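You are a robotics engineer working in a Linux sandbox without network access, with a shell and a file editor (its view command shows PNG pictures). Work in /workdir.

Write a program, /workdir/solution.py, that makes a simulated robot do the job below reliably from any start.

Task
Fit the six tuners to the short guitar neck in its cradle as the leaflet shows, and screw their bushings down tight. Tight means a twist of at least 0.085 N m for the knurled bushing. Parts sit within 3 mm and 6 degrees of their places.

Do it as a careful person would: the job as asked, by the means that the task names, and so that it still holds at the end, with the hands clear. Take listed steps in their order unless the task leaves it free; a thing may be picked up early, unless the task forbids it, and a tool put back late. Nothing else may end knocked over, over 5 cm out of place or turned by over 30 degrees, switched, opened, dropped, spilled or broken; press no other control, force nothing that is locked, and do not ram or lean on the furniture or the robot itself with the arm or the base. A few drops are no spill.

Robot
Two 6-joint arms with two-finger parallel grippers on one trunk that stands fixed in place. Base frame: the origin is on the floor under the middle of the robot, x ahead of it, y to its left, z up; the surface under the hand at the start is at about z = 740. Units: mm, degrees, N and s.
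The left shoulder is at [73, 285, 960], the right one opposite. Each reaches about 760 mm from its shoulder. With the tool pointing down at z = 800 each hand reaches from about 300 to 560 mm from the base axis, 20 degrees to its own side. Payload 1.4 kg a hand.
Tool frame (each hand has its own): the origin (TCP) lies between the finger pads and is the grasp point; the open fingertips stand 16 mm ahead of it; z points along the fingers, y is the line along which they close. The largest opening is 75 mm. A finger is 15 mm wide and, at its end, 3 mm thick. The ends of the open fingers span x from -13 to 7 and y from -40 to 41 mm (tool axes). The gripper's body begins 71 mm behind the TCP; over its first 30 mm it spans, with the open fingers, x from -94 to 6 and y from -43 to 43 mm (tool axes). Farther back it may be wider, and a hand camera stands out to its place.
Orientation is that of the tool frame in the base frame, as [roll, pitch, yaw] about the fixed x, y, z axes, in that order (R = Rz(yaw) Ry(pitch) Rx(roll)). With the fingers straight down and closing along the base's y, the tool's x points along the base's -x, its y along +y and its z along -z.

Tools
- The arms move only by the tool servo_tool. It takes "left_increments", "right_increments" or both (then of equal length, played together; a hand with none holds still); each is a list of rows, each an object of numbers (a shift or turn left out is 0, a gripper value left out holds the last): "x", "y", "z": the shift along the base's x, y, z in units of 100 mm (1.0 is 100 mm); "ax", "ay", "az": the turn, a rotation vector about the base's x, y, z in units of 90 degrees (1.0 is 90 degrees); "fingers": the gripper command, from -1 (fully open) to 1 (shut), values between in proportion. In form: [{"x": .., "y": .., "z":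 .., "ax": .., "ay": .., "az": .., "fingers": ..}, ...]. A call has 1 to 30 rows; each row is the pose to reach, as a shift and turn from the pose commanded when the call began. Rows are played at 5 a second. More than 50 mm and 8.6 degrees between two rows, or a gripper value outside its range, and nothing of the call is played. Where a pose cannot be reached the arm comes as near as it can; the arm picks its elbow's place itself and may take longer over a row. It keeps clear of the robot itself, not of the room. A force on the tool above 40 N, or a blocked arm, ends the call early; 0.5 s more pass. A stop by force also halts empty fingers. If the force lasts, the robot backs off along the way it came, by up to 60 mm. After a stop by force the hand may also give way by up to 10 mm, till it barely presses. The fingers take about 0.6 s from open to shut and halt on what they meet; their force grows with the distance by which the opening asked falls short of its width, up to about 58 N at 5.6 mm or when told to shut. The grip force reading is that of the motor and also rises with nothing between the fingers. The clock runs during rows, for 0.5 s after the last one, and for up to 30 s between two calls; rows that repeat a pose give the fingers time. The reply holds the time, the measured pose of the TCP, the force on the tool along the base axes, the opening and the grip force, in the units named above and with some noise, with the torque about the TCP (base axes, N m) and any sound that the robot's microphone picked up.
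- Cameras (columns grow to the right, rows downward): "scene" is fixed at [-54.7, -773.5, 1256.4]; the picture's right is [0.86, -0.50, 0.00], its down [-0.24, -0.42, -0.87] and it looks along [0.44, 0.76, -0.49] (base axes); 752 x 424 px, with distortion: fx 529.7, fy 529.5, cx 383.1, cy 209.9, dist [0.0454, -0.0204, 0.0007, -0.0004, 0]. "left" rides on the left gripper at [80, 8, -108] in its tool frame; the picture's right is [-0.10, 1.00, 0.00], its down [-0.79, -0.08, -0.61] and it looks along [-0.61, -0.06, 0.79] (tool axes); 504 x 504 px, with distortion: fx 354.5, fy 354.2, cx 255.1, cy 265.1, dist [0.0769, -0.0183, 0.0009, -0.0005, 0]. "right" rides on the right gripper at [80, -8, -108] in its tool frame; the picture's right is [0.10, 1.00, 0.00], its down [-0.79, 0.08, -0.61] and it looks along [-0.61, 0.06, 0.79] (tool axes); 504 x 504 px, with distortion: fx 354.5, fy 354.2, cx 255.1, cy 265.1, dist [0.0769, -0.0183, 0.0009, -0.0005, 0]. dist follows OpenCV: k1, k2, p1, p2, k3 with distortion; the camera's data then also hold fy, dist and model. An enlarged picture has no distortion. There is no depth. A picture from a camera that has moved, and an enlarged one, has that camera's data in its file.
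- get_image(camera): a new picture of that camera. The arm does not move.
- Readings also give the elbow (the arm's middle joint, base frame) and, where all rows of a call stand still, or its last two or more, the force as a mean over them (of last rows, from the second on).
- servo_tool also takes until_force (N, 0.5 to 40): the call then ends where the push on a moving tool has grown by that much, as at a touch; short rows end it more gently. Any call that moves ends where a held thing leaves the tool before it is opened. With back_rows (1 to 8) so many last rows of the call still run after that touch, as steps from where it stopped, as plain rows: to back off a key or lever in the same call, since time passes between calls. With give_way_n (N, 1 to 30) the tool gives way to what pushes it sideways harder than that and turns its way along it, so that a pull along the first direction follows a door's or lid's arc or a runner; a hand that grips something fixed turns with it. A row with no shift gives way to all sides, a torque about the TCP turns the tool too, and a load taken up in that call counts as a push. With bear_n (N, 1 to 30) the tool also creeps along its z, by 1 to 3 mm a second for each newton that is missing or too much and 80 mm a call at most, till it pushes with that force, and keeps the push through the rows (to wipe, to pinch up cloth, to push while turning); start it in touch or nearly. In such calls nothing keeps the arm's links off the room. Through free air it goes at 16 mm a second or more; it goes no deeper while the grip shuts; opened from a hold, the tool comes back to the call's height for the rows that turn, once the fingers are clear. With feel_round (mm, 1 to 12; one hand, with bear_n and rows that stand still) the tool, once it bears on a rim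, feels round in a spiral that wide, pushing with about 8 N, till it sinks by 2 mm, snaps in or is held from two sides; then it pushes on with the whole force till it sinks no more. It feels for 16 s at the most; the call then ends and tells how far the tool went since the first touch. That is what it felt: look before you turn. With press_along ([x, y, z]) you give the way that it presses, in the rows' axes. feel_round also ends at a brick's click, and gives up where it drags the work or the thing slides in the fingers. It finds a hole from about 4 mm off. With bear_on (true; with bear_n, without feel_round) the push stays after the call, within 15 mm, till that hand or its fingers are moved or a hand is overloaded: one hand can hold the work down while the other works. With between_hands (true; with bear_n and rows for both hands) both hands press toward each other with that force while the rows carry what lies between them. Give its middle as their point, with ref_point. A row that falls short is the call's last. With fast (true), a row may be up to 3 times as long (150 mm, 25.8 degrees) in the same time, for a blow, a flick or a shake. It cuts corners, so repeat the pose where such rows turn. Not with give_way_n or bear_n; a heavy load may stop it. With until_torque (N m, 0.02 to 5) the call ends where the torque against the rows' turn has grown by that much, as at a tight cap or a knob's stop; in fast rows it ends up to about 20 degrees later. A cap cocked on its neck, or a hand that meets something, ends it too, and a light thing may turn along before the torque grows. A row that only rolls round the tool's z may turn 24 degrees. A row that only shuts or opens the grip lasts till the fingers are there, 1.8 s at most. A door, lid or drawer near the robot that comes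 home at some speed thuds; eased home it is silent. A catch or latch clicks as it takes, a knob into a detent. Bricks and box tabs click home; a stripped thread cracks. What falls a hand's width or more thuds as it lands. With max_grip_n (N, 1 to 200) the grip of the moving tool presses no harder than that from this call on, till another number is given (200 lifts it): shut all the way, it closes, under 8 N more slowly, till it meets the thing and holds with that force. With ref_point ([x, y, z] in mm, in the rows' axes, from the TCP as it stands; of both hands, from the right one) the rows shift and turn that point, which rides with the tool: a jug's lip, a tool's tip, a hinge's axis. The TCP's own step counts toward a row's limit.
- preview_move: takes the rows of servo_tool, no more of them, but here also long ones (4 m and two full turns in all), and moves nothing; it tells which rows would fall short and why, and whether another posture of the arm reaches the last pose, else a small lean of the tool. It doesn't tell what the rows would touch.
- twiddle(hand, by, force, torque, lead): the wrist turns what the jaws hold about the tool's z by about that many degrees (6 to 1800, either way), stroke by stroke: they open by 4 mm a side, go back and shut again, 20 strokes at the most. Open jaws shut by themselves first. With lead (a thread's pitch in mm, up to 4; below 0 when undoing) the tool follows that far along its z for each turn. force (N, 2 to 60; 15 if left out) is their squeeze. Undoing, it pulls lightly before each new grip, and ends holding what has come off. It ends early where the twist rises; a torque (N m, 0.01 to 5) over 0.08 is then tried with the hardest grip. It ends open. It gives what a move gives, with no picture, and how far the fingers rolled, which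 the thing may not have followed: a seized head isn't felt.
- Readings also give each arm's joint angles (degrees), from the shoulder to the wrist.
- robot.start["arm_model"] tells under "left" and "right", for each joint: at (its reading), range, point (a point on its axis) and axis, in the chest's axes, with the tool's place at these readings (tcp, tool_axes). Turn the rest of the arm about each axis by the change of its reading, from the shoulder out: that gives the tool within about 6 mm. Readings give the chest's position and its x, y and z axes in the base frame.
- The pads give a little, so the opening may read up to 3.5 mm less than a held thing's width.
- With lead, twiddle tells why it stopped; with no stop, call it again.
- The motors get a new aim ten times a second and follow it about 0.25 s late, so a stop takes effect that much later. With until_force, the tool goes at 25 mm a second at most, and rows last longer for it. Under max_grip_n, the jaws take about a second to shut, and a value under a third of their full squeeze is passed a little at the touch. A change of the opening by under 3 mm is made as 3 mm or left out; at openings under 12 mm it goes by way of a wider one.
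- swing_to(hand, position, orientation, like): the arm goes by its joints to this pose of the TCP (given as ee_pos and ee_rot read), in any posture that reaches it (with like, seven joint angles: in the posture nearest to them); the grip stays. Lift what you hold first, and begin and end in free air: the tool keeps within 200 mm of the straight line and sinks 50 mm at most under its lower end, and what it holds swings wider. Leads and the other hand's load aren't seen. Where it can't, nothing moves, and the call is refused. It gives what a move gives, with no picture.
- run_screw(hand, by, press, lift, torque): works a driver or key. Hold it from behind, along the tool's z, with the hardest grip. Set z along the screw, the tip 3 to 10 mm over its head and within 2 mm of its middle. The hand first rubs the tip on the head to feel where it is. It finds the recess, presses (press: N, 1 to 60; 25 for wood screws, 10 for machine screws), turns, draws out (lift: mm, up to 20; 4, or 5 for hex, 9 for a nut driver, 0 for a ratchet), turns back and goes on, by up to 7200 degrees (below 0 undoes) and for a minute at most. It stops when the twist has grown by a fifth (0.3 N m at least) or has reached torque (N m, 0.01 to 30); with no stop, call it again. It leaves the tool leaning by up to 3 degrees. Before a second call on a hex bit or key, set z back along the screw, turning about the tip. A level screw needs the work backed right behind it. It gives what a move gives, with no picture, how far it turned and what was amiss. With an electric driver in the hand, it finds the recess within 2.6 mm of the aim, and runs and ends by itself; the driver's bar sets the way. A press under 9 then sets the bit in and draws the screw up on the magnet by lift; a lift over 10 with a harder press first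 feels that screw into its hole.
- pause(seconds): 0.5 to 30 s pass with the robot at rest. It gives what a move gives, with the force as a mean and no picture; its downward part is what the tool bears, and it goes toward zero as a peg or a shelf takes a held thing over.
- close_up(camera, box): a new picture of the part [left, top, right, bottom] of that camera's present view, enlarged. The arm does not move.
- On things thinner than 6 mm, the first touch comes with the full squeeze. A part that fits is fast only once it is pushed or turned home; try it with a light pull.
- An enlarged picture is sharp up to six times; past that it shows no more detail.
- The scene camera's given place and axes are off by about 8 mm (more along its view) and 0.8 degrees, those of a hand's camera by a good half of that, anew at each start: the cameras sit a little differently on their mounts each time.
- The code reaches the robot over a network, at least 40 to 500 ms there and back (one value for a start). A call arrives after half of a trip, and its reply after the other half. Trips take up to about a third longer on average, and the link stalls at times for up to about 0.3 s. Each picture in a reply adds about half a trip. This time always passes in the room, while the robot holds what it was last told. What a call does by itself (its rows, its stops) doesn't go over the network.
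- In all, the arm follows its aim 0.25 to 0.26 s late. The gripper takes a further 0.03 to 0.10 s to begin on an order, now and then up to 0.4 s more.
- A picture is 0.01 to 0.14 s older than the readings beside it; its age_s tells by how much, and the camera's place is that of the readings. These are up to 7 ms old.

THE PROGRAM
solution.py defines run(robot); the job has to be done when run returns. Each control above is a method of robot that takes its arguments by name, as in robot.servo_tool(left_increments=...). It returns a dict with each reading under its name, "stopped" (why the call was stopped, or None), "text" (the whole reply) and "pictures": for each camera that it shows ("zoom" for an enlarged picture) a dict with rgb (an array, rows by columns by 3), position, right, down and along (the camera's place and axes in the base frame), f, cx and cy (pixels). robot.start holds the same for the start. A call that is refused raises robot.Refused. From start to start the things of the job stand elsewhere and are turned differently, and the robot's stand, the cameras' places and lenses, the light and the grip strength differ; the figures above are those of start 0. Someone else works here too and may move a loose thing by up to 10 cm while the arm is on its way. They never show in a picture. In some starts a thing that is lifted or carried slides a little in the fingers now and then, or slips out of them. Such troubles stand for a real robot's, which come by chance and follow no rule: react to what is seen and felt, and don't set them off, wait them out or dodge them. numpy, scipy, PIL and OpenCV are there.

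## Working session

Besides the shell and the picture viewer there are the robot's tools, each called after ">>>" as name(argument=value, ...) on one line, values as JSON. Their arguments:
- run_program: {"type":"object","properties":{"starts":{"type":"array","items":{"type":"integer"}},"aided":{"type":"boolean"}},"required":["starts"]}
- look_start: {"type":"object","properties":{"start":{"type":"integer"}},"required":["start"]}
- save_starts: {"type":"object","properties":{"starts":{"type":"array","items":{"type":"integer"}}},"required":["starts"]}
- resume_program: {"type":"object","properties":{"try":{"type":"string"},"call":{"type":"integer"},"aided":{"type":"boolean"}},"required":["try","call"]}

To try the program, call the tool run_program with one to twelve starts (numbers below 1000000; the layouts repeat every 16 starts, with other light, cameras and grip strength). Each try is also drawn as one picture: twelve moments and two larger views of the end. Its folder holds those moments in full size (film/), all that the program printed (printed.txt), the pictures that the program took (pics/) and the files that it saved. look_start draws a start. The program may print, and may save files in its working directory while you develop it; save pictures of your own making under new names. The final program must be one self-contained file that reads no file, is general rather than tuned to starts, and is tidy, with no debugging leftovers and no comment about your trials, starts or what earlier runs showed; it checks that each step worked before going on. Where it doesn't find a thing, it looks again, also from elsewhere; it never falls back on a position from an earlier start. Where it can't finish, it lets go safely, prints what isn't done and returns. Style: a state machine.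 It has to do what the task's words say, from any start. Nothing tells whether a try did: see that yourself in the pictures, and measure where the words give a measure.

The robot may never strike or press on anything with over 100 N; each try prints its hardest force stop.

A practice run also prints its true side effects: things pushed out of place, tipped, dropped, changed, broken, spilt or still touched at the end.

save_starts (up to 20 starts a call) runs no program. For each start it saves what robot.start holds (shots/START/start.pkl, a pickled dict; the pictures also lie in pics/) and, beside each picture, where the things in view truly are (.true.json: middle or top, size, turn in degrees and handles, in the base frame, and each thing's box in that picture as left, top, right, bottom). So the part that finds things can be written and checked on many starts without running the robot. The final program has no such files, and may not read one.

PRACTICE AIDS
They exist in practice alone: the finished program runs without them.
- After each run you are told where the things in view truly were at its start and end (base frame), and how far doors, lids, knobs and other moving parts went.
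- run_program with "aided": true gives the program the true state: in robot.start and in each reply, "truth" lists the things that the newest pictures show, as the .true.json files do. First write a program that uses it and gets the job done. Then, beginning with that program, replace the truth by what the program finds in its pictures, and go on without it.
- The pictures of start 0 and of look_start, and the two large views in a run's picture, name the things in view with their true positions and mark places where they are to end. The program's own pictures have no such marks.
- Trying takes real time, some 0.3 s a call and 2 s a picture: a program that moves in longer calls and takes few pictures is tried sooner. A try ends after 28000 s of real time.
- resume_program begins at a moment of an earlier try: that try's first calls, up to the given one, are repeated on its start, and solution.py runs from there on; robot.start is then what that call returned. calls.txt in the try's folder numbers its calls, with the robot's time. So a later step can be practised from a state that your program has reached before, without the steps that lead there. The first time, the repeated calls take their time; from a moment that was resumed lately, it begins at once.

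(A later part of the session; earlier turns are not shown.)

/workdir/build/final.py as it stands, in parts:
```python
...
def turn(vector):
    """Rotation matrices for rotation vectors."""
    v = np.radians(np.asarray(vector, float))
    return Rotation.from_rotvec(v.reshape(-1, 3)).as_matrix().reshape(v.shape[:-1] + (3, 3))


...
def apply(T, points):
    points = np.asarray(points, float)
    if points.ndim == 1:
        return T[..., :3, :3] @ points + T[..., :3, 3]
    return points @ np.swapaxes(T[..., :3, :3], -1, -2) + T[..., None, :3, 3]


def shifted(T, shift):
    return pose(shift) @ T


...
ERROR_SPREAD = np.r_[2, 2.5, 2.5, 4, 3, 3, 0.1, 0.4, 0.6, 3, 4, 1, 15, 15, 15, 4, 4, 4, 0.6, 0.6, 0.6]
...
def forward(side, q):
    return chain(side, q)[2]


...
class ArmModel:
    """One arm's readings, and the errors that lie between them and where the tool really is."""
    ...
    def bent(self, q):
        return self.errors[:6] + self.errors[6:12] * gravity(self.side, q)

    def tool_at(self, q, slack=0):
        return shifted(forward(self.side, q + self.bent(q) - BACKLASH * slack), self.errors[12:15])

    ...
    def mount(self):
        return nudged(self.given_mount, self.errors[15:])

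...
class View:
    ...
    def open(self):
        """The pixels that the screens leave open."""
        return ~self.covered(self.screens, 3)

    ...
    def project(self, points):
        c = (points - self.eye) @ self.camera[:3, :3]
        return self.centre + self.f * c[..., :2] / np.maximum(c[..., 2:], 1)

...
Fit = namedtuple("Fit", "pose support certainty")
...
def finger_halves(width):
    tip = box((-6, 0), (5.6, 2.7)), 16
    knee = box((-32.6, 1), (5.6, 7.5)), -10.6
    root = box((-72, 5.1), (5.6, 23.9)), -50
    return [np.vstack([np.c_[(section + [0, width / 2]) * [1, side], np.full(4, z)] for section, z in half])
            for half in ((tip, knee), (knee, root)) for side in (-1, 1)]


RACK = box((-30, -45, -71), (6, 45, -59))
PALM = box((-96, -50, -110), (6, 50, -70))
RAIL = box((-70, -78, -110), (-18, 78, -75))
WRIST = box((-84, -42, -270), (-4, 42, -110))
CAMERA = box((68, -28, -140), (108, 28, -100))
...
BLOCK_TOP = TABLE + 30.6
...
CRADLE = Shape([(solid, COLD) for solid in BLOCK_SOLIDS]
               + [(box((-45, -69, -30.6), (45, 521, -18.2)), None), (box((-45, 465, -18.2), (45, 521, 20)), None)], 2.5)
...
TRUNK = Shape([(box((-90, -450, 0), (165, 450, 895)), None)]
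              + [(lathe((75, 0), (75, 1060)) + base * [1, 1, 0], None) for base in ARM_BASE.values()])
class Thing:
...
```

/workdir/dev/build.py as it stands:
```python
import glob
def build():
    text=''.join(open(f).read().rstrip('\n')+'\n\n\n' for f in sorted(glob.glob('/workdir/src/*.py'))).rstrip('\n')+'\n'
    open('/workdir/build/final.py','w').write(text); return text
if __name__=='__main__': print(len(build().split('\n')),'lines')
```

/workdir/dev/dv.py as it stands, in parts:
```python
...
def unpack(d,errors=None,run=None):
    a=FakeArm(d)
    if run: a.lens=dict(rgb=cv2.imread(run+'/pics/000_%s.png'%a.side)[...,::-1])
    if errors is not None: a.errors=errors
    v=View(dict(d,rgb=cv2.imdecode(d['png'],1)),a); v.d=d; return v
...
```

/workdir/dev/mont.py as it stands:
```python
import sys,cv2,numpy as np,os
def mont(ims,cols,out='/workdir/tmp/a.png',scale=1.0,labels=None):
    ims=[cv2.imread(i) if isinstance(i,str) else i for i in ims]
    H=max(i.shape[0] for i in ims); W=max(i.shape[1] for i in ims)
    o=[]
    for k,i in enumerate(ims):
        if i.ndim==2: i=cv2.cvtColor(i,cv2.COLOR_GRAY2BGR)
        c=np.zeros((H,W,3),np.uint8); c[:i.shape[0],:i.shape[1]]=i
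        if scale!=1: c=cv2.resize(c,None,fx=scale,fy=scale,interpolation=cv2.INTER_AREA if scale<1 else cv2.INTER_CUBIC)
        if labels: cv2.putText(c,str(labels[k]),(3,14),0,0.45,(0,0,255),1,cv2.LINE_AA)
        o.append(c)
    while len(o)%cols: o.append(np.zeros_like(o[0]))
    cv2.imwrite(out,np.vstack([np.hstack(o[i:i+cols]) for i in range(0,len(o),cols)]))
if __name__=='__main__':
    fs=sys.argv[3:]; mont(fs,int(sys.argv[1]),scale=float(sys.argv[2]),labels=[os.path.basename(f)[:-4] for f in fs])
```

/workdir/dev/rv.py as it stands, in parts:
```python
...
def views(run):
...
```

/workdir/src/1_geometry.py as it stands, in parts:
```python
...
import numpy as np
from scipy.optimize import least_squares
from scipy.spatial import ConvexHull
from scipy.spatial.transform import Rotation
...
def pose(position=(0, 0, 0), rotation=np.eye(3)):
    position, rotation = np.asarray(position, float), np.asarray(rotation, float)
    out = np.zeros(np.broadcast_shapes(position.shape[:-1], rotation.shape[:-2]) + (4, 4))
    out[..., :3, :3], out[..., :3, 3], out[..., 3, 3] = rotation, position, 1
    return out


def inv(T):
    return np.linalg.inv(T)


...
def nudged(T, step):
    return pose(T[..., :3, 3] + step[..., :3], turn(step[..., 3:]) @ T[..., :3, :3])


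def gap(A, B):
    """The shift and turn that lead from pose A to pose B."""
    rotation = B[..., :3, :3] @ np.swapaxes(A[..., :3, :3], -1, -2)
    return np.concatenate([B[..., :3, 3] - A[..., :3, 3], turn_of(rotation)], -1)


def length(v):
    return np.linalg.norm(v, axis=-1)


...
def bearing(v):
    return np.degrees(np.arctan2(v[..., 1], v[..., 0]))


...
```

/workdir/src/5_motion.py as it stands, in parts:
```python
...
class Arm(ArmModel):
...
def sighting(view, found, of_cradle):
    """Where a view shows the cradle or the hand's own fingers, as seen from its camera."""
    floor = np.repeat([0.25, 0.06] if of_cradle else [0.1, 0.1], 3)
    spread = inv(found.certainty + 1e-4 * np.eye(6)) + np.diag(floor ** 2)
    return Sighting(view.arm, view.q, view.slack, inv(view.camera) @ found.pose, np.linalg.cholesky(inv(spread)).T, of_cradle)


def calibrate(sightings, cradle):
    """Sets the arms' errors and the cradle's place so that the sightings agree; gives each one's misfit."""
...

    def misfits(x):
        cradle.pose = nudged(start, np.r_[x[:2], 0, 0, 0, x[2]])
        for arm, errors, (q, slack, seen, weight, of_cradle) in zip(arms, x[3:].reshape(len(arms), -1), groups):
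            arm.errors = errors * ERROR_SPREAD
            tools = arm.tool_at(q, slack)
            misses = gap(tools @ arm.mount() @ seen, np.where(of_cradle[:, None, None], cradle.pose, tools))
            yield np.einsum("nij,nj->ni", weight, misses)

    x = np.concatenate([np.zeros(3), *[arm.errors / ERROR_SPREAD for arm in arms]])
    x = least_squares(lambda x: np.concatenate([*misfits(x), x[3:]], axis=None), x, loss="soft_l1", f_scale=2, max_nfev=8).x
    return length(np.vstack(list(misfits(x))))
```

View /workdir/tmp/a.png

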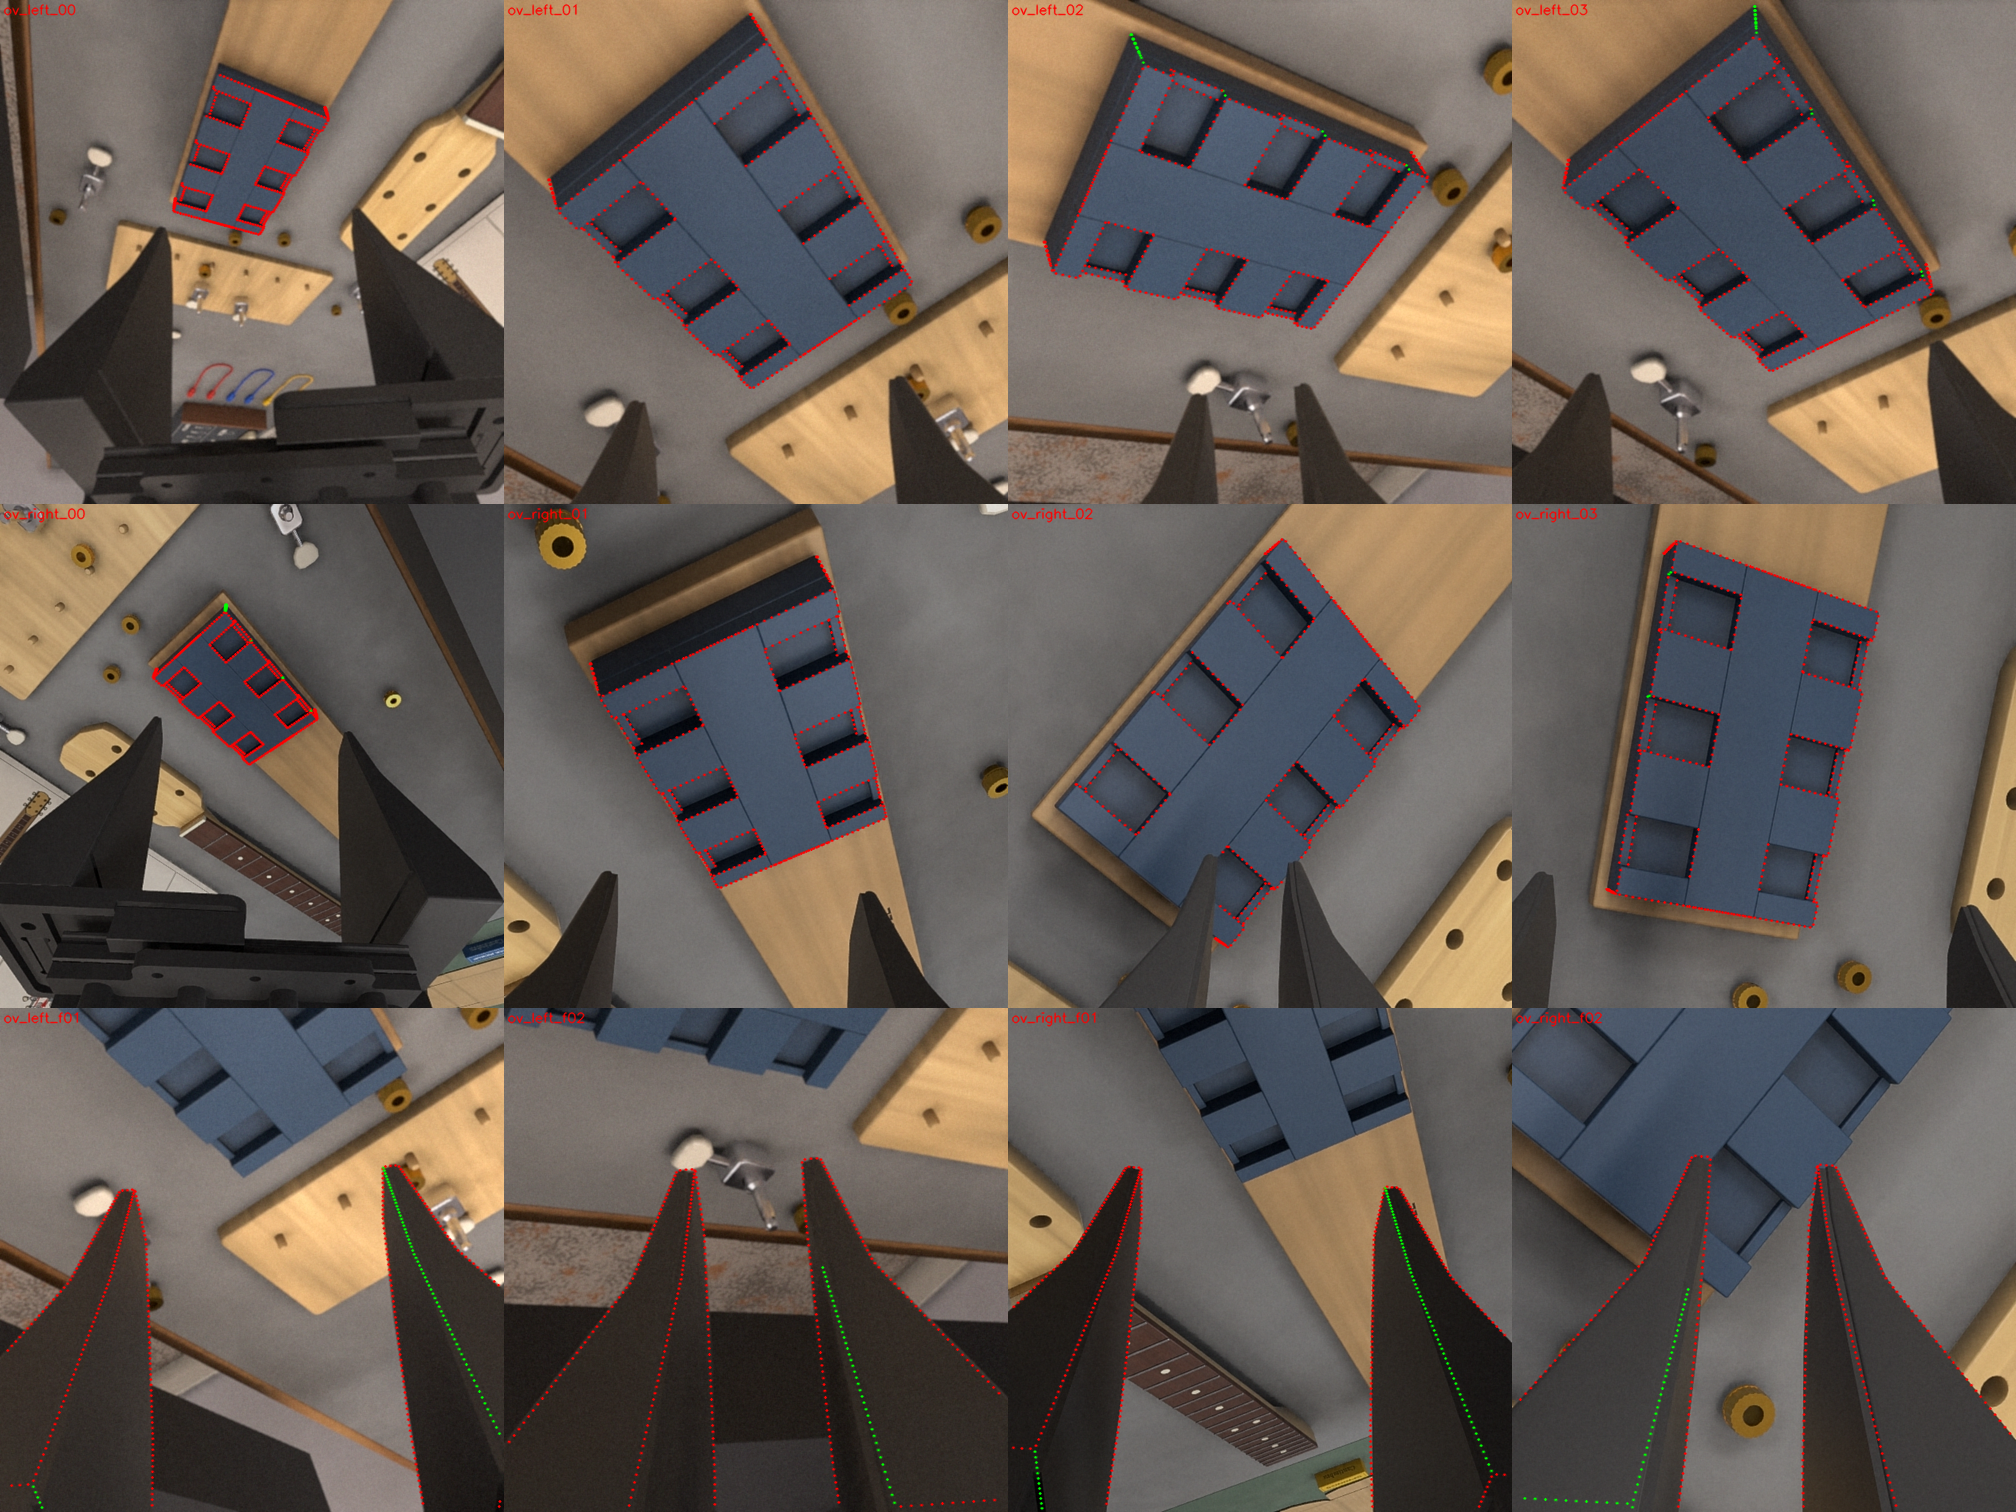

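```bash
cd /workdir && python3 - <<'E'
s=open('src/5_motion.py').read()
a=s.index('    def misfits(x):'); 
s=s[:a]+'''    def misfits(x):
        cradle.pose, misses = nudged(start, np.r_[x[:2], 0, 0, 0, x[2]]), []
        for arm, errors, (q, slack, seen, weight, of_cradle) in zip(arms, x[3:].reshape(len(arms), -1), groups):
            arm.errors = errors * ERROR_SPREAD
            tools = arm.tool_at(q, slack)
            miss = gap(tools @ arm.mount() @ seen, np.where(of_cradle[:, None, None], cradle.pose, tools))
            misses.append(np.einsum("nij,nj->ni", weight, miss))
        return np.vstack(misses)

    x = np.concatenate([np.zeros(3), *[arm.errors / ERROR_SPREAD for arm in arms]])
    prior = np.diag(np.arange(len(x)) >= 3)
    for tolerance in (1e3, 8, 4):
        miss = misfits(x)
        slopes = np.array([(misfits(x + step) - miss).ravel() / 1e-3 for step in 1e-3 * np.eye(len(x))])
        trusted = slopes * np.repeat(1 / (1 + (length(miss) / tolerance) ** 2), 6)
        x = x - np.linalg.solve(trusted @ slopes.T + prior, trusted @ miss.ravel() + prior @ x)
    return length(misfits(x))
'''
open('src/5_motion.py','w').write(s)
s=open('src/1_geometry.py').read()
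s=s.replace("from scipy.optimize import least_squares\n","")
open('src/1_geometry.py','w').write(s)
E
python3 dev/build.py; cd dev; cat > u2.py <<'E'
from dv import *
def load(run):
    L=pickle.load(open(run+'/views.pkl','rb')); arms={}; S=[]
    for d in L:
        if 'fit' in d:
            v=unpack(d); a=arms.setdefault(d['side'],v.arm); s=sighting(v,Fit(**d['fit']),d['tag']=='block'); S.append(s._replace(arm=a))
    return L,arms,S
if __name__=='__main__':
  L,arms,S=load(sys.argv[1])
  for a in arms.values(): a.errors=np.zeros(21)
  c=Thing(CRADLE,pose([330,-130,BLOCK_TOP]))
  for k in range(3):
    t=time.time(); m=calibrate(S,c); print(time.time()-t,c.position,bearing(c.pose[:3,0]),m)
  for a in arms.values(): print(a.errors)
  for s in S:
    T=s.arm.tool_at(s.q,s.slack); print(s.arm.side,s.of_cradle,gap(c.pose if s.of_cradle else T,T@s.arm.mount()@s.seen),np.sqrt(np.diag(inv(s.weight.T@s.weight))))
  st=pickle.load(open('../shots/0/start.pkl','rb'))
  for side,a in arms.items():
    b=ArmModel(side,st); print(gap(forward(side,b.q),a.tool_at(b.q)))
  pickle.dump(({k:a.errors for k,a in arms.items()},c.pose),open('../tmp/cal0.pkl','wb'))
E
python3 u2.py ../runs/029_start0
```

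```text
850 lines
0.2145218849182129 [ 299.44 -103.76  770.6 ] 0.4240361495772119 [ 6.95  3.34  4.82  2.16  5.96  2.52  7.11  4.66  2.28  2.44  8.58  5.85  4.3   3.89  5.39  6.88  1.46  8.38  2.42  3.13  3.19  2.63  5.3  12.47  6.4   5.12  8.14  5.18  9.07  2.34]
0.23349785804748535 [ 299.31 -103.84  770.6 ] 0.3982524050780874 [ 7.19  3.78  5.25  2.08  5.64  2.49  6.83  4.47  2.29  2.52  8.67  6.13  4.22  3.56  5.01  6.72  1.52  8.63  2.42  3.08  3.25  2.62  5.21 12.41  6.39  4.98  7.91  5.51  9.16  2.32]
0.19464540481567383 [ 299.31 -103.85  770.6 ] 0.39670990158252695 [ 7.19  3.78  5.25  2.08  5.64  2.49  6.83  4.47  2.29  2.52  8.67  6.13  4.22  3.56  5.01  6.72  1.52  8.63  2.42  3.08  3.24  2.62  5.21 12.41  6.39  4.98  7.91  5.51  9.16  2.32]
[ 1.07  0.12 -0.07  6.04  0.7   2.05  0.    0.06 -0.07  0.54  0.44  0.    1.08  0.73 -4.86 -1.67 -3.41 -2.35 -0.56  0.46  0.19]
[-0.26 -1.11  1.13  2.09 -0.68 -0.08  0.    0.14  0.07  1.13  1.49  0.   -1.08 -0.73  0.68  2.85 -0.85 -4.27 -0.53 -0.06  0.31]
left True [ 1.48 -0.28 -1.94 -0.56  0.56 -0.01] [0.31 0.37 0.44 0.18 0.22 0.14]
left False [-0.25  0.39  0.39 -0.04 -0.13  0.29] [0.15 0.2  0.22 0.35 0.23 0.34]
left True [1.05 0.64 0.94 0.13 0.05 0.17] [0.26 0.34 0.35 0.12 0.18 0.1 ]
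left False [ 0.05 -0.33 -0.6   0.18 -0.17  0.24] [0.14 0.3  0.33 0.38 0.23 0.35]
left True [-1.3  -0.85 -1.6  -0.34  0.09  0.07] [0.28 0.31 0.37 0.13 0.13 0.09]
left False [-0.35 -0.61 -0.86  0.38 -0.74  0.12] [0.45 0.54 0.63 0.27 0.31 0.27]
left True [-1.17 -1.22 -1.66 -0.36  0.06  0.05] [0.27 0.28 0.33 0.13 0.15 0.09]
left True [-0.09 -0.79 -0.54 -0.61  0.1  -0.08] [0.26 0.26 0.33 0.21 0.34 0.1 ]
left True [ 0.22  0.11  0.01 -0.36  0.2  -0.03] [0.26 0.27 0.38 0.21 0.22 0.09]
left True [ 0.34  0.12 -0.02  0.44  0.43 -0.14] [0.26 0.26 0.33 0.31 0.43 0.09]
left True [1.28 0.94 0.95 0.04 0.49 0.19] [0.28 0.26 0.3  0.17 0.12 0.12]
left True [-0.46  0.67 -0.36 -0.13  0.55 -0.16] [0.28 0.26 0.31 0.13 0.13 0.09]
left True [0.09 0.18 1.38 0.98 0.09 0.12] [0.26 0.26 0.37 0.36 0.45 0.09]
left True [-0.8  -0.02  0.53  0.15 -0.51  0.07] [0.26 0.27 0.35 0.46 0.45 0.1 ]
left True [-0.7  -0.9   0.29  0.    0.26 -0.16] [0.27 0.29 0.42 0.25 0.28 0.11]
right True [ 0.97 -0.72  0.22  0.49  0.47 -0.06] [0.28 0.28 0.4  0.18 0.2  0.1 ]
right False [-0.03 -0.05  0.14  0.34 -0.02  0.22] [0.18 0.16 0.26 0.32 0.3  0.35]
right True [-1.71 -0.2  -0.8   0.26  0.52  0.23] [0.26 0.35 0.34 0.1  0.16 0.1 ]
right False [-0.06  0.6  -0.42  0.06  0.07  0.14] [0.13 0.28 0.28 0.33 0.21 0.26]
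right True [-0.07 -0.67  0.19 -0.1  -0.18 -0.16] [0.27 0.27 0.37 0.21 0.24 0.1 ]
right False [ 0.46  0.37 -1.64  0.36 -0.24  0.44] [0.34 0.28 1.03 0.27 0.26 0.22]
right True [ 0.13  0.56  0.01  0.08  0.12 -0.06] [0.27 0.26 0.37 0.27 0.21 0.1 ]
right True [-0.57 -0.07  0.33  0.64  0.54  0.12] [0.28 0.26 0.32 0.2  0.14 0.11]
right True [ 0.56 -0.66 -0.38  0.76  1.06  0.16] [0.29 0.28 0.34 0.12 0.13 0.09]
right True [0.18 0.31 0.36 1.48 1.6  0.06] [0.26 0.26 0.32 0.33 0.43 0.09]
right True [0.6  0.47 0.99 1.05 1.23 0.04] [0.26 0.27 0.35 0.46 0.46 0.09]
right True [ 0.92  1.13 -0.04  0.52  1.05  0.11] [0.26 0.27 0.38 0.22 0.24 0.09]
right True [-0.97  0.55 -0.6   0.11  0.35  0.35] [0.26 0.35 0.36 0.11 0.16 0.1 ]
right True [-0.08 -0.35 -1.32  0.7   0.72  0.05] [0.28 0.28 0.31 0.11 0.13 0.09]
right True [-0.13 -0.38  0.24  0.43 -0.01  0.03] [0.26 0.27 0.3  0.32 0.28 0.1 ]
[-11.19  21.94  -1.82   4.03   4.8   -0.95]
[-16.49  -1.83  -1.8    0.29   3.44  -0.2 ]
```

```bash
cd /workdir/dev; cat > u3.py <<'E'
from u2 import *
from scipy.optimize import least_squares
L,arms,S=load(sys.argv[1])
D=[d for d in L if 'fit' in d]
def solve(side,rf,extra,verbose=False,floor=.25):
    I=[i for i,s in enumerate(S) if s.arm.side==side]; a=arms[side]
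    q=np.array([S[i].q for i in I]); sl=np.array([S[i].slack for i in I]); seen=np.array([S[i].seen for i in I]); oc=np.array([S[i].of_cradle for i in I])
    W=np.array([np.linalg.cholesky(inv(inv(D[i]['fit']['certainty']+1e-4*np.eye(6))+np.diag(np.repeat([floor,rf] if S[i].of_cradle else [.1,.1],3)**2))).T for i in I])
    C=pose([317,-105,770.6])
    def raw(x):
        a.errors=x[:21]*ERROR_SPREAD; e=dict(zip(extra,x[21:].reshape(-1,6))); g=lambda k:e.get(k,np.zeros(6))
        qq=q+a.bent(q)-(BACKLASH+.2*g('back'))*sl+g('gain')*(q-q.mean(0))*.01
        T=shifted(forward(side,qq),a.errors[12:15]); T=nudged(T,np.r_[0,0,0,g('tilt')[:3]]) if 0 else T
        s2=seen.copy(); s2[:,2,3]*=1+.01*g('f')[0]; s2[oc,:3,3]*=1+.01*g('scale')[0]
        Cc=nudged(C,np.r_[0,0,0,g('tilt')[:2],0])
        return gap(T@a.mount()@s2,np.where(oc[:,None,None],Cc,T))
    f=lambda x:np.r_[np.einsum('nij,nj->ni',W,raw(x)).ravel(),x]
    r=least_squares(f,np.zeros(21+6*len(extra)),method='lm'); R=raw(r.x)
    print(side,rf,extra,'cost %.0f'%(2*r.cost),'rms',np.sqrt((R[oc]**2).mean(0)),np.sqrt((R[~oc]**2).mean(0))[:3],r.x[21:])
    if verbose: print(a.errors); print(R)
for side in arms:
  for rf in (.06,.5):
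    for extra in ([],['f'],['scale'],['back'],['gain'],['tilt']): solve(side,rf,extra)
  solve(side,.5,[],True)
E
python3 u3.py ../runs/029_start0
```

```text
left 0.06 [] cost 381 rms [0.86 0.61 1.07 0.46 0.33 0.12] [0.23 0.45 0.63] []
left 0.06 ['f'] cost 365 rms [0.82 0.63 1.11 0.48 0.32 0.11] [0.28 0.51 0.69] [-0.72  0.    0.    0.    0.    0.  ]
left 0.06 ['scale'] cost 355 rms [0.79 0.58 1.12 0.5  0.32 0.11] [0.31 0.55 0.73] [-0.64  0.    0.    0.    0.    0.  ]
left 0.06 ['back'] cost 361 rms [0.85 0.6  1.08 0.44 0.36 0.08] [0.23 0.45 0.63] [-0.32 -0.06 -0.12  0.09 -0.07 -0.21]
left 0.06 ['gain'] cost 370 rms [0.84 0.62 1.02 0.47 0.35 0.1 ] [0.23 0.45 0.63] [-0.08  1.75  0.12  0.12 -0.65  0.07]
left 0.06 ['tilt'] cost 319 rms [0.88 0.59 0.85 0.41 0.36 0.11] [0.23 0.47 0.65] [0.26 0.91 0.   0.   0.   0.  ]
left 0.5 [] cost 250 rms [0.75 0.65 0.89 0.51 0.58 0.14] [0.3  0.56 0.76] []
left 0.5 ['f'] cost 247 rms [0.74 0.65 0.88 0.51 0.56 0.12] [0.32 0.58 0.77] [-0.5  0.   0.   0.   0.   0. ]
left 0.5 ['scale'] cost 235 rms [0.69 0.6  0.9  0.55 0.56 0.11] [0.36 0.62 0.79] [-0.74  0.    0.    0.    0.    0.  ]
left 0.5 ['back'] cost 221 rms [0.61 0.61 0.86 0.44 0.67 0.36] [0.3  0.56 0.76] [-0.28 -0.22  0.04  0.13 -0.25  2.1 ]
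left 0.5 ['gain'] cost 231 rms [0.72 0.67 0.76 0.55 0.59 0.13] [0.31 0.57 0.77] [-0.66  2.03  0.53 -0.12 -0.44  0.22]
left 0.5 ['tilt'] cost 240 rms [0.76 0.64 0.86 0.44 0.4  0.14] [0.3  0.57 0.77] [-0.15  0.56  0.    0.    0.    0.  ]
left 0.5 [] cost 250 rms [0.75 0.65 0.89 0.51 0.58 0.14] [0.3  0.56 0.76] []
[ 0.72  0.39  2.21  6.3   1.    2.04  0.    0.01 -0.59  0.97  0.65  0.   22.38  1.92 -7.15 -2.13 -3.43 -2.34 -0.56  0.64  0.18]
[[-1.23  0.26  1.79  0.62 -0.84  0.02]
 [ 0.17 -0.25 -0.17 -0.12  0.05 -0.3 ]
 [-1.15 -0.76 -0.68 -0.15 -0.2  -0.17]
 [-0.01  0.52  0.79 -0.33  0.24 -0.3 ]
 [ 0.77  0.93  1.43  0.45 -0.09 -0.13]
 [ 0.49  0.77  1.04 -0.48  0.88 -0.18]
 [ 0.75  1.22  1.19  0.45 -0.1  -0.08]
 [-0.21  0.82 -0.04  0.88 -0.37  0.08]
 [ 0.08  0.31 -0.45  0.62 -0.52  0.08]
 [-0.23 -0.39 -0.08 -0.2  -0.77  0.23]
 [-0.73 -0.57 -0.73  0.12 -0.92 -0.07]
 [ 0.64 -0.37  0.47  0.45 -0.97  0.23]
 [-0.13 -0.34 -0.73 -0.89 -0.25 -0.16]
 [ 0.9  -0.41 -0.14 -0.    0.33 -0.17]
 [ 0.89  0.62 -0.96  0.15 -0.55  0.07]]
right 0.06 [] cost 572 rms [0.75 0.58 0.62 0.68 0.74 0.14] [0.3  0.44 0.99] []
right 0.06 ['f'] cost 572 rms [0.75 0.59 0.61 0.68 0.74 0.13] [0.29 0.41 0.96] [0.1 0.  0.  0.  0.  0. ]
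right 0.06 ['scale'] cost 572 rms [0.75 0.58 0.62 0.68 0.74 0.14] [0.3  0.44 0.99] [-0.01  0.    0.    0.    0.    0.  ]
right 0.06 ['back'] cost 485 rms [0.59 0.47 0.62 0.67 0.77 0.15] [0.31 0.47 1.03] [-0.77  0.15 -0.28 -0.08 -0.42 -0.41]
right 0.06 ['gain'] cost 555 rms [0.71 0.56 0.63 0.68 0.72 0.12] [0.31 0.47 1.04] [ 0.03  1.14  0.83  1.11 -0.66 -0.08]
right 0.06 ['tilt'] cost 202 rms [0.57 0.48 0.5  0.34 0.21 0.14] [0.24 0.34 0.88] [0.21 1.45 0.   0.   0.   0.  ]
right 0.5 [] cost 188 rms [0.53 0.5  0.5  0.85 0.82 0.16] [0.25 0.39 0.95] []
right 0.5 ['f'] cost 187 rms [0.52 0.49 0.5  0.87 0.83 0.17] [0.26 0.4  0.97] [-0.32  0.    0.    0.    0.    0.  ]
right 0.5 ['scale'] cost 187 rms [0.51 0.49 0.51 0.87 0.83 0.17] [0.26 0.41 0.98] [-0.27  0.    0.    0.    0.    0.  ]
right 0.5 ['back'] cost 141 rms [0.33 0.39 0.46 0.81 0.85 0.17] [0.25 0.39 0.96] [-0.42 -0.09 -0.45 -0.17 -0.37 -0.37]
right 0.5 ['gain'] cost 181 rms [0.49 0.49 0.47 0.86 0.81 0.15] [0.25 0.39 0.95] [-0.05  0.89  0.56  1.35 -0.85 -0.08]
right 0.5 ['tilt'] cost 143 rms [0.54 0.47 0.51 0.36 0.28 0.15] [0.24 0.38 0.94] [0.41 1.18 0.   0.   0.   0.  ]
right 0.5 [] cost 188 rms [0.53 0.5  0.5  0.85 0.82 0.16] [0.25 0.39 0.95] []
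[-0.58 -0.09  1.79  2.42 -0.86  0.04  0.    0.02 -0.22  1.05  0.66  0.   14.36 -2.65 -1.24  2.89 -0.82 -4.31 -0.55 -0.05  0.36]
[[-1.04  0.47  0.08 -0.69 -0.59  0.14]
 [ 0.07  0.09 -0.17 -0.34 -0.   -0.17]
 [ 0.86 -0.06  0.23 -0.63 -0.61 -0.15]
 [ 0.07 -0.55  0.4  -0.05 -0.12 -0.1 ]
 [ 0.07  0.87  0.   -0.32 -0.09  0.22]
 [-0.42 -0.39  1.59 -0.38  0.22 -0.39]
 [-0.2  -0.72 -0.54 -0.44 -0.49  0.01]
 [ 0.52 -0.24 -0.16 -0.75 -0.75 -0.1 ]
 [-0.49  0.47  0.71 -0.94 -0.97 -0.09]
 [ 0.2  -0.11 -0.56 -1.74 -1.45  0.03]
 [-0.21 -0.26 -0.42 -1.11 -1.17  0.04]
 [-0.36 -0.56  0.61 -0.33 -1.11 -0.02]
 [ 0.83 -0.75  0.39 -0.4  -0.7  -0.38]
 [-0.11  0.1   0.74 -1.02 -0.69  0.11]
 [-0.34  0.57 -0.74 -0.71  0.01  0.18]]
```

```bash
cd /workdir/dev; cat > u3.py <<'E'
from u2 import *
from scipy.optimize import least_squares
L,arms,S=load(sys.argv[1])
D=[d for d in L if 'fit' in d]
def solve(side,rf,extra,verbose=False,floor=.25):
    I=[i for i,s in enumerate(S) if s.arm.side==side]; a=arms[side]
    q=np.array([S[i].q for i in I]); sl=np.array([S[i].slack for i in I]); seen=np.array([S[i].seen for i in I]); oc=np.array([S[i].of_cradle for i in I])
    W=np.array([np.linalg.cholesky(inv(inv(D[i]['fit']['certainty']+1e-4*np.eye(6))+np.diag(np.repeat([floor,rf] if S[i].of_cradle else [.1,.1],3)**2))).T for i in I])
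    C=pose([317,-105,770.6])
    def raw(x):
        a.errors=x[:21]*ERROR_SPREAD; e=dict(zip(extra,x[21:].reshape(-1,6))); g=lambda k:e.get(k,np.zeros(6))
        qq=q+a.bent(q)-(BACKLASH+.2*g('back'))*sl+g('gain')*(q-q.mean(0))*.01+g('sin')*np.sin(np.radians(q))*.5+g('cos')*np.cos(np.radians(q))*.5
        T=pose(rotation=turn(np.r_[g('tilt')[:2],0]))@shifted(forward(side,qq),a.errors[12:15])
        s2=seen.copy(); s2[:,2,3]*=1+.01*g('f')[0]; s2[oc,:3,3]*=1+.01*g('scale')[0]
        return gap(T@a.mount()@s2,np.where(oc[:,None,None],C,T))
    f=lambda x:np.r_[np.einsum('nij,nj->ni',W,raw(x)).ravel(),x]
    r=least_squares(f,np.zeros(21+6*len(extra)),method='lm'); R=raw(r.x)
    print(side,rf,extra,'cost %.0f'%(2*r.cost),'rms',np.sqrt((R[oc]**2).mean(0)),np.sqrt((R[~oc]**2).mean(0))[:3],r.x[21:])
    if verbose: print(a.errors); print(np.c_[R,sl])
for side in arms:
    for extra in ([],['f'],['scale'],['back'],['gain'],['sin','cos']): solve(side,.15,['tilt']+extra)
    solve(side,.15,['tilt','back'],True)
E
python3 u3.py ../runs/029_start0
```

```text
left 0.15 ['tilt'] cost 288 rms [0.83 0.6  0.86 0.41 0.36 0.12] [0.25 0.49 0.69] [ 0.04 -0.67  0.    0.    0.    0.  ]
left 0.15 ['tilt', 'f'] cost 267 rms [0.79 0.62 0.86 0.43 0.28 0.11] [0.32 0.57 0.75] [ 0.41 -0.56  0.    0.    0.    0.   -0.96  0.    0.    0.    0.    0.  ]
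left 0.15 ['tilt', 'scale'] cost 253 rms [0.74 0.55 0.88 0.45 0.27 0.11] [0.35 0.62 0.79] [ 0.51 -0.51  0.    0.    0.    0.   -0.88  0.    0.    0.    0.    0.  ]
left 0.15 ['tilt', 'back'] cost 261 rms [0.75 0.55 0.83 0.38 0.43 0.14] [0.26 0.49 0.71] [-0.52 -1.14  0.    0.    0.    0.   -0.44 -0.29  0.13  0.21 -0.18  0.51]
left 0.15 ['tilt', 'gain'] cost 268 rms [0.8  0.6  0.72 0.42 0.37 0.09] [0.25 0.5  0.7 ] [ 0.1  -0.72  0.    0.    0.    0.   -0.1   2.68  0.55  0.22 -0.49  0.09]
left 0.15 ['tilt', 'sin', 'cos'] cost 215 rms [0.66 0.57 0.63 0.4  0.37 0.14] [0.27 0.52 0.71] [-0.17 -0.89  0.    0.    0.    0.   -0.49 -0.   -1.5   0.5  -0.55  0.03  0.13 -1.   -1.08  0.47  3.26  0.61]
left 0.15 ['tilt', 'back'] cost 261 rms [0.75 0.55 0.83 0.38 0.43 0.14] [0.26 0.49 0.71] [-0.52 -1.14  0.    0.    0.    0.   -0.44 -0.29  0.13  0.21 -0.18  0.51]
[ 0.19  1.15  2.97  6.45  1.03  1.42  0.    0.01 -0.69  0.93  1.37  0.   44.31 -6.33 -7.85 -1.79 -3.52 -2.31 -0.61  0.52  0.17]
[[-1.14  0.39  1.63  0.43 -0.33 -0.04 -1.   -0.28 -0.1  -0.13 -0.18  0.45]
 [ 0.23 -0.36 -0.27 -0.03  0.14 -0.32 -0.97 -0.46  0.14 -0.25 -0.11  0.56]
 [-1.16 -0.86 -0.91 -0.3   0.08 -0.25 -0.52 -1.    1.   -0.94 -0.67  0.76]
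 [-0.06  0.39  0.71 -0.2   0.22 -0.29 -0.53 -1.    1.   -1.   -0.59  1.  ]
 [ 1.21  0.6   1.06  0.13  0.02 -0.23 -0.47 -1.    1.   -1.   -0.31  1.  ]
 [ 0.38  0.67  0.96 -0.38  0.8  -0.17 -0.42 -0.96  0.8  -0.59 -0.08  1.  ]
 [ 0.78  1.12  0.98  0.12  0.33  0.   -1.   -0.08  0.58  0.84 -1.   -1.  ]
 [-0.46  0.53 -0.05  0.32 -0.21  0.05  0.94  0.97  0.85 -1.    1.   -1.  ]
 [ 0.19  0.08 -0.58  0.21 -0.15  0.07 -0.86 -0.85  0.11 -0.51 -1.   -0.33]
 [-0.38 -0.34 -0.22 -0.63 -0.73  0.09  1.    0.89  1.   -1.    1.   -0.12]
 [-0.6  -0.23 -0.6   0.   -0.32 -0.11 -1.   -0.31 -1.    1.   -1.    1.  ]
 [ 0.44 -0.39  0.83  0.19 -0.3   0.26 -0.41  0.61 -1.    1.   -1.   -0.54]
 [-0.02 -0.31 -0.96 -0.89  0.36 -0.05 -1.   -1.    1.   -1.   -1.    0.75]
 [ 0.86 -0.2   0.03 -0.1   1.04  0.06 -1.    0.6   1.    1.   -1.   -1.  ]
 [ 0.54  0.64 -0.6  -0.01  0.11  0.12  0.37  1.   -1.    1.    0.8  -1.  ]]
right 0.15 ['tilt'] cost 177 rms [0.55 0.48 0.5  0.35 0.24 0.14] [0.25 0.36 0.92] [-0.3  -1.33  0.    0.    0.    0.  ]
right 0.15 ['tilt', 'f'] cost 176 rms [0.54 0.47 0.5  0.36 0.24 0.15] [0.26 0.38 0.94] [-0.34 -1.29  0.    0.    0.    0.   -0.16  0.    0.    0.    0.    0.  ]
right 0.15 ['tilt', 'scale'] cost 175 rms [0.53 0.48 0.51 0.35 0.24 0.15] [0.27 0.4  0.97] [-0.38 -1.25  0.    0.    0.    0.   -0.25  0.    0.    0.    0.    0.  ]
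right 0.15 ['tilt', 'back'] cost 125 rms [0.35 0.37 0.46 0.33 0.2  0.13] [0.26 0.38 0.95] [-0.23 -1.38  0.    0.    0.    0.   -0.46 -0.1  -0.38 -0.07 -0.46 -0.08]
right 0.15 ['tilt', 'gain'] cost 167 rms [0.51 0.48 0.49 0.3  0.21 0.14] [0.26 0.38 0.94] [-0.34 -1.29  0.    0.    0.    0.    0.18  0.68  0.76  0.83 -0.99 -0.07]
right 0.15 ['tilt', 'sin', 'cos'] cost 160 rms [0.5  0.47 0.48 0.3  0.22 0.11] [0.25 0.37 0.93] [-0.3  -1.33  0.    0.    0.    0.    0.7   0.4  -0.16  0.   -0.94 -0.13  0.52 -0.35 -0.73 -0.79  0.27 -0.51]
right 0.15 ['tilt', 'back'] cost 125 rms [0.35 0.37 0.46 0.33 0.2  0.13] [0.26 0.38 0.95] [-0.23 -1.38  0.    0.    0.    0.   -0.46 -0.1  -0.38 -0.07 -0.46 -0.08]
[-0.15  0.58  0.88  2.74 -0.87  0.52  0.    0.04 -0.09  0.89  1.84  0.   36.13 -6.03 -6.75  2.93 -0.72 -4.29 -0.51 -0.08  0.38]
[[-0.51  0.25  0.12 -0.03  0.13  0.16  0.36 -0.48  0.45 -1.   -1.   -1.  ]
 [ 0.05  0.07 -0.19 -0.34  0.04 -0.16  0.27 -0.55  0.68 -1.   -1.   -1.  ]
 [ 0.2  -0.08 -0.15 -0.07 -0.1  -0.07 -0.82  1.   -1.   -1.   -0.9  -1.  ]
 [ 0.06 -0.56  0.38 -0.06 -0.08 -0.07 -0.83  1.   -1.   -0.97 -0.99 -1.  ]
 [-0.14  0.42  0.15  0.29  0.25  0.21  0.17  1.    1.   -1.   -1.    1.  ]
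 [-0.45 -0.35  1.59 -0.33  0.21 -0.39  0.11  1.    0.92 -0.98 -1.    1.  ]
 [ 0.26 -0.29 -0.02  0.14 -0.07  0.03  1.   -0.87  0.85  0.04  1.    1.  ]
 [ 0.53 -0.42 -0.29 -0.12  0.   -0.14  1.    0.97 -0.25 -0.23  0.81 -0.9 ]
 [-0.3   0.25  0.43 -0.19  0.01 -0.08  0.8   1.   -1.    0.74  1.    1.  ]
 [ 0.53 -0.22 -0.53 -0.96 -0.42  0.06  0.23  1.   -1.    1.    0.04 -1.  ]
 [-0.19 -0.07 -0.64 -0.43 -0.14  0.04  0.04  0.2  -0.28 -1.    1.   -1.  ]
 [-0.55 -0.07  0.59  0.25 -0.21 -0.03 -1.    0.21  0.35 -1.    0.56 -1.  ]
 [ 0.22 -0.77 -0.22  0.05 -0.13 -0.29 -0.41  1.   -1.   -0.08 -0.67 -0.2 ]
 [-0.09  0.57  0.83 -0.   -0.03 -0.03  1.    1.   -1.    1.    1.    1.  ]
 [ 0.07  0.32 -0.63  0.07  0.34  0.13 -0.17  0.74  0.97 -0.86 -1.    1.  ]]
```

```bash
cd /workdir/dev; cat > u4.py <<'E'
from dv import *
L=pickle.load(open('../runs/029_start0/views.pkl','rb')); ims=[]
def wire(v,solids,T):
    im=np.uint8(255*(v.rgb[...,::-1]/255.)**.5).copy()
    for c in solids:
        P=apply(T,c)
        for i in range(8):
            for b in (1,2,4):
                if not i&b:
                    pts=np.linspace(P[i],P[i|b],40); ok=(pts-v.eye)@v.camera[:3,2]>20; px=v.project(pts[ok])
                    if len(px)>1: cv2.polylines(im,[np.int32(np.clip(px,-5e3,5e3))],False,(0,0,255),1,cv2.LINE_AA)
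    return im
for d in L:
    if d['tag']=='trunk':
        v=unpack(d); ims.append(wire(v,TRUNK.solids[:1],pose([-17,0,0])))
for d in L:
    if d['tag']=='hand':
        v=unpack(d); ims.append(wire(v,[RACK,PALM,RAIL,WRIST,CAMERA]+finger_halves(28),d['other']))
mont(ims,3,scale=1.3)
E
python3 u4.py
```

```text
(no output)
```

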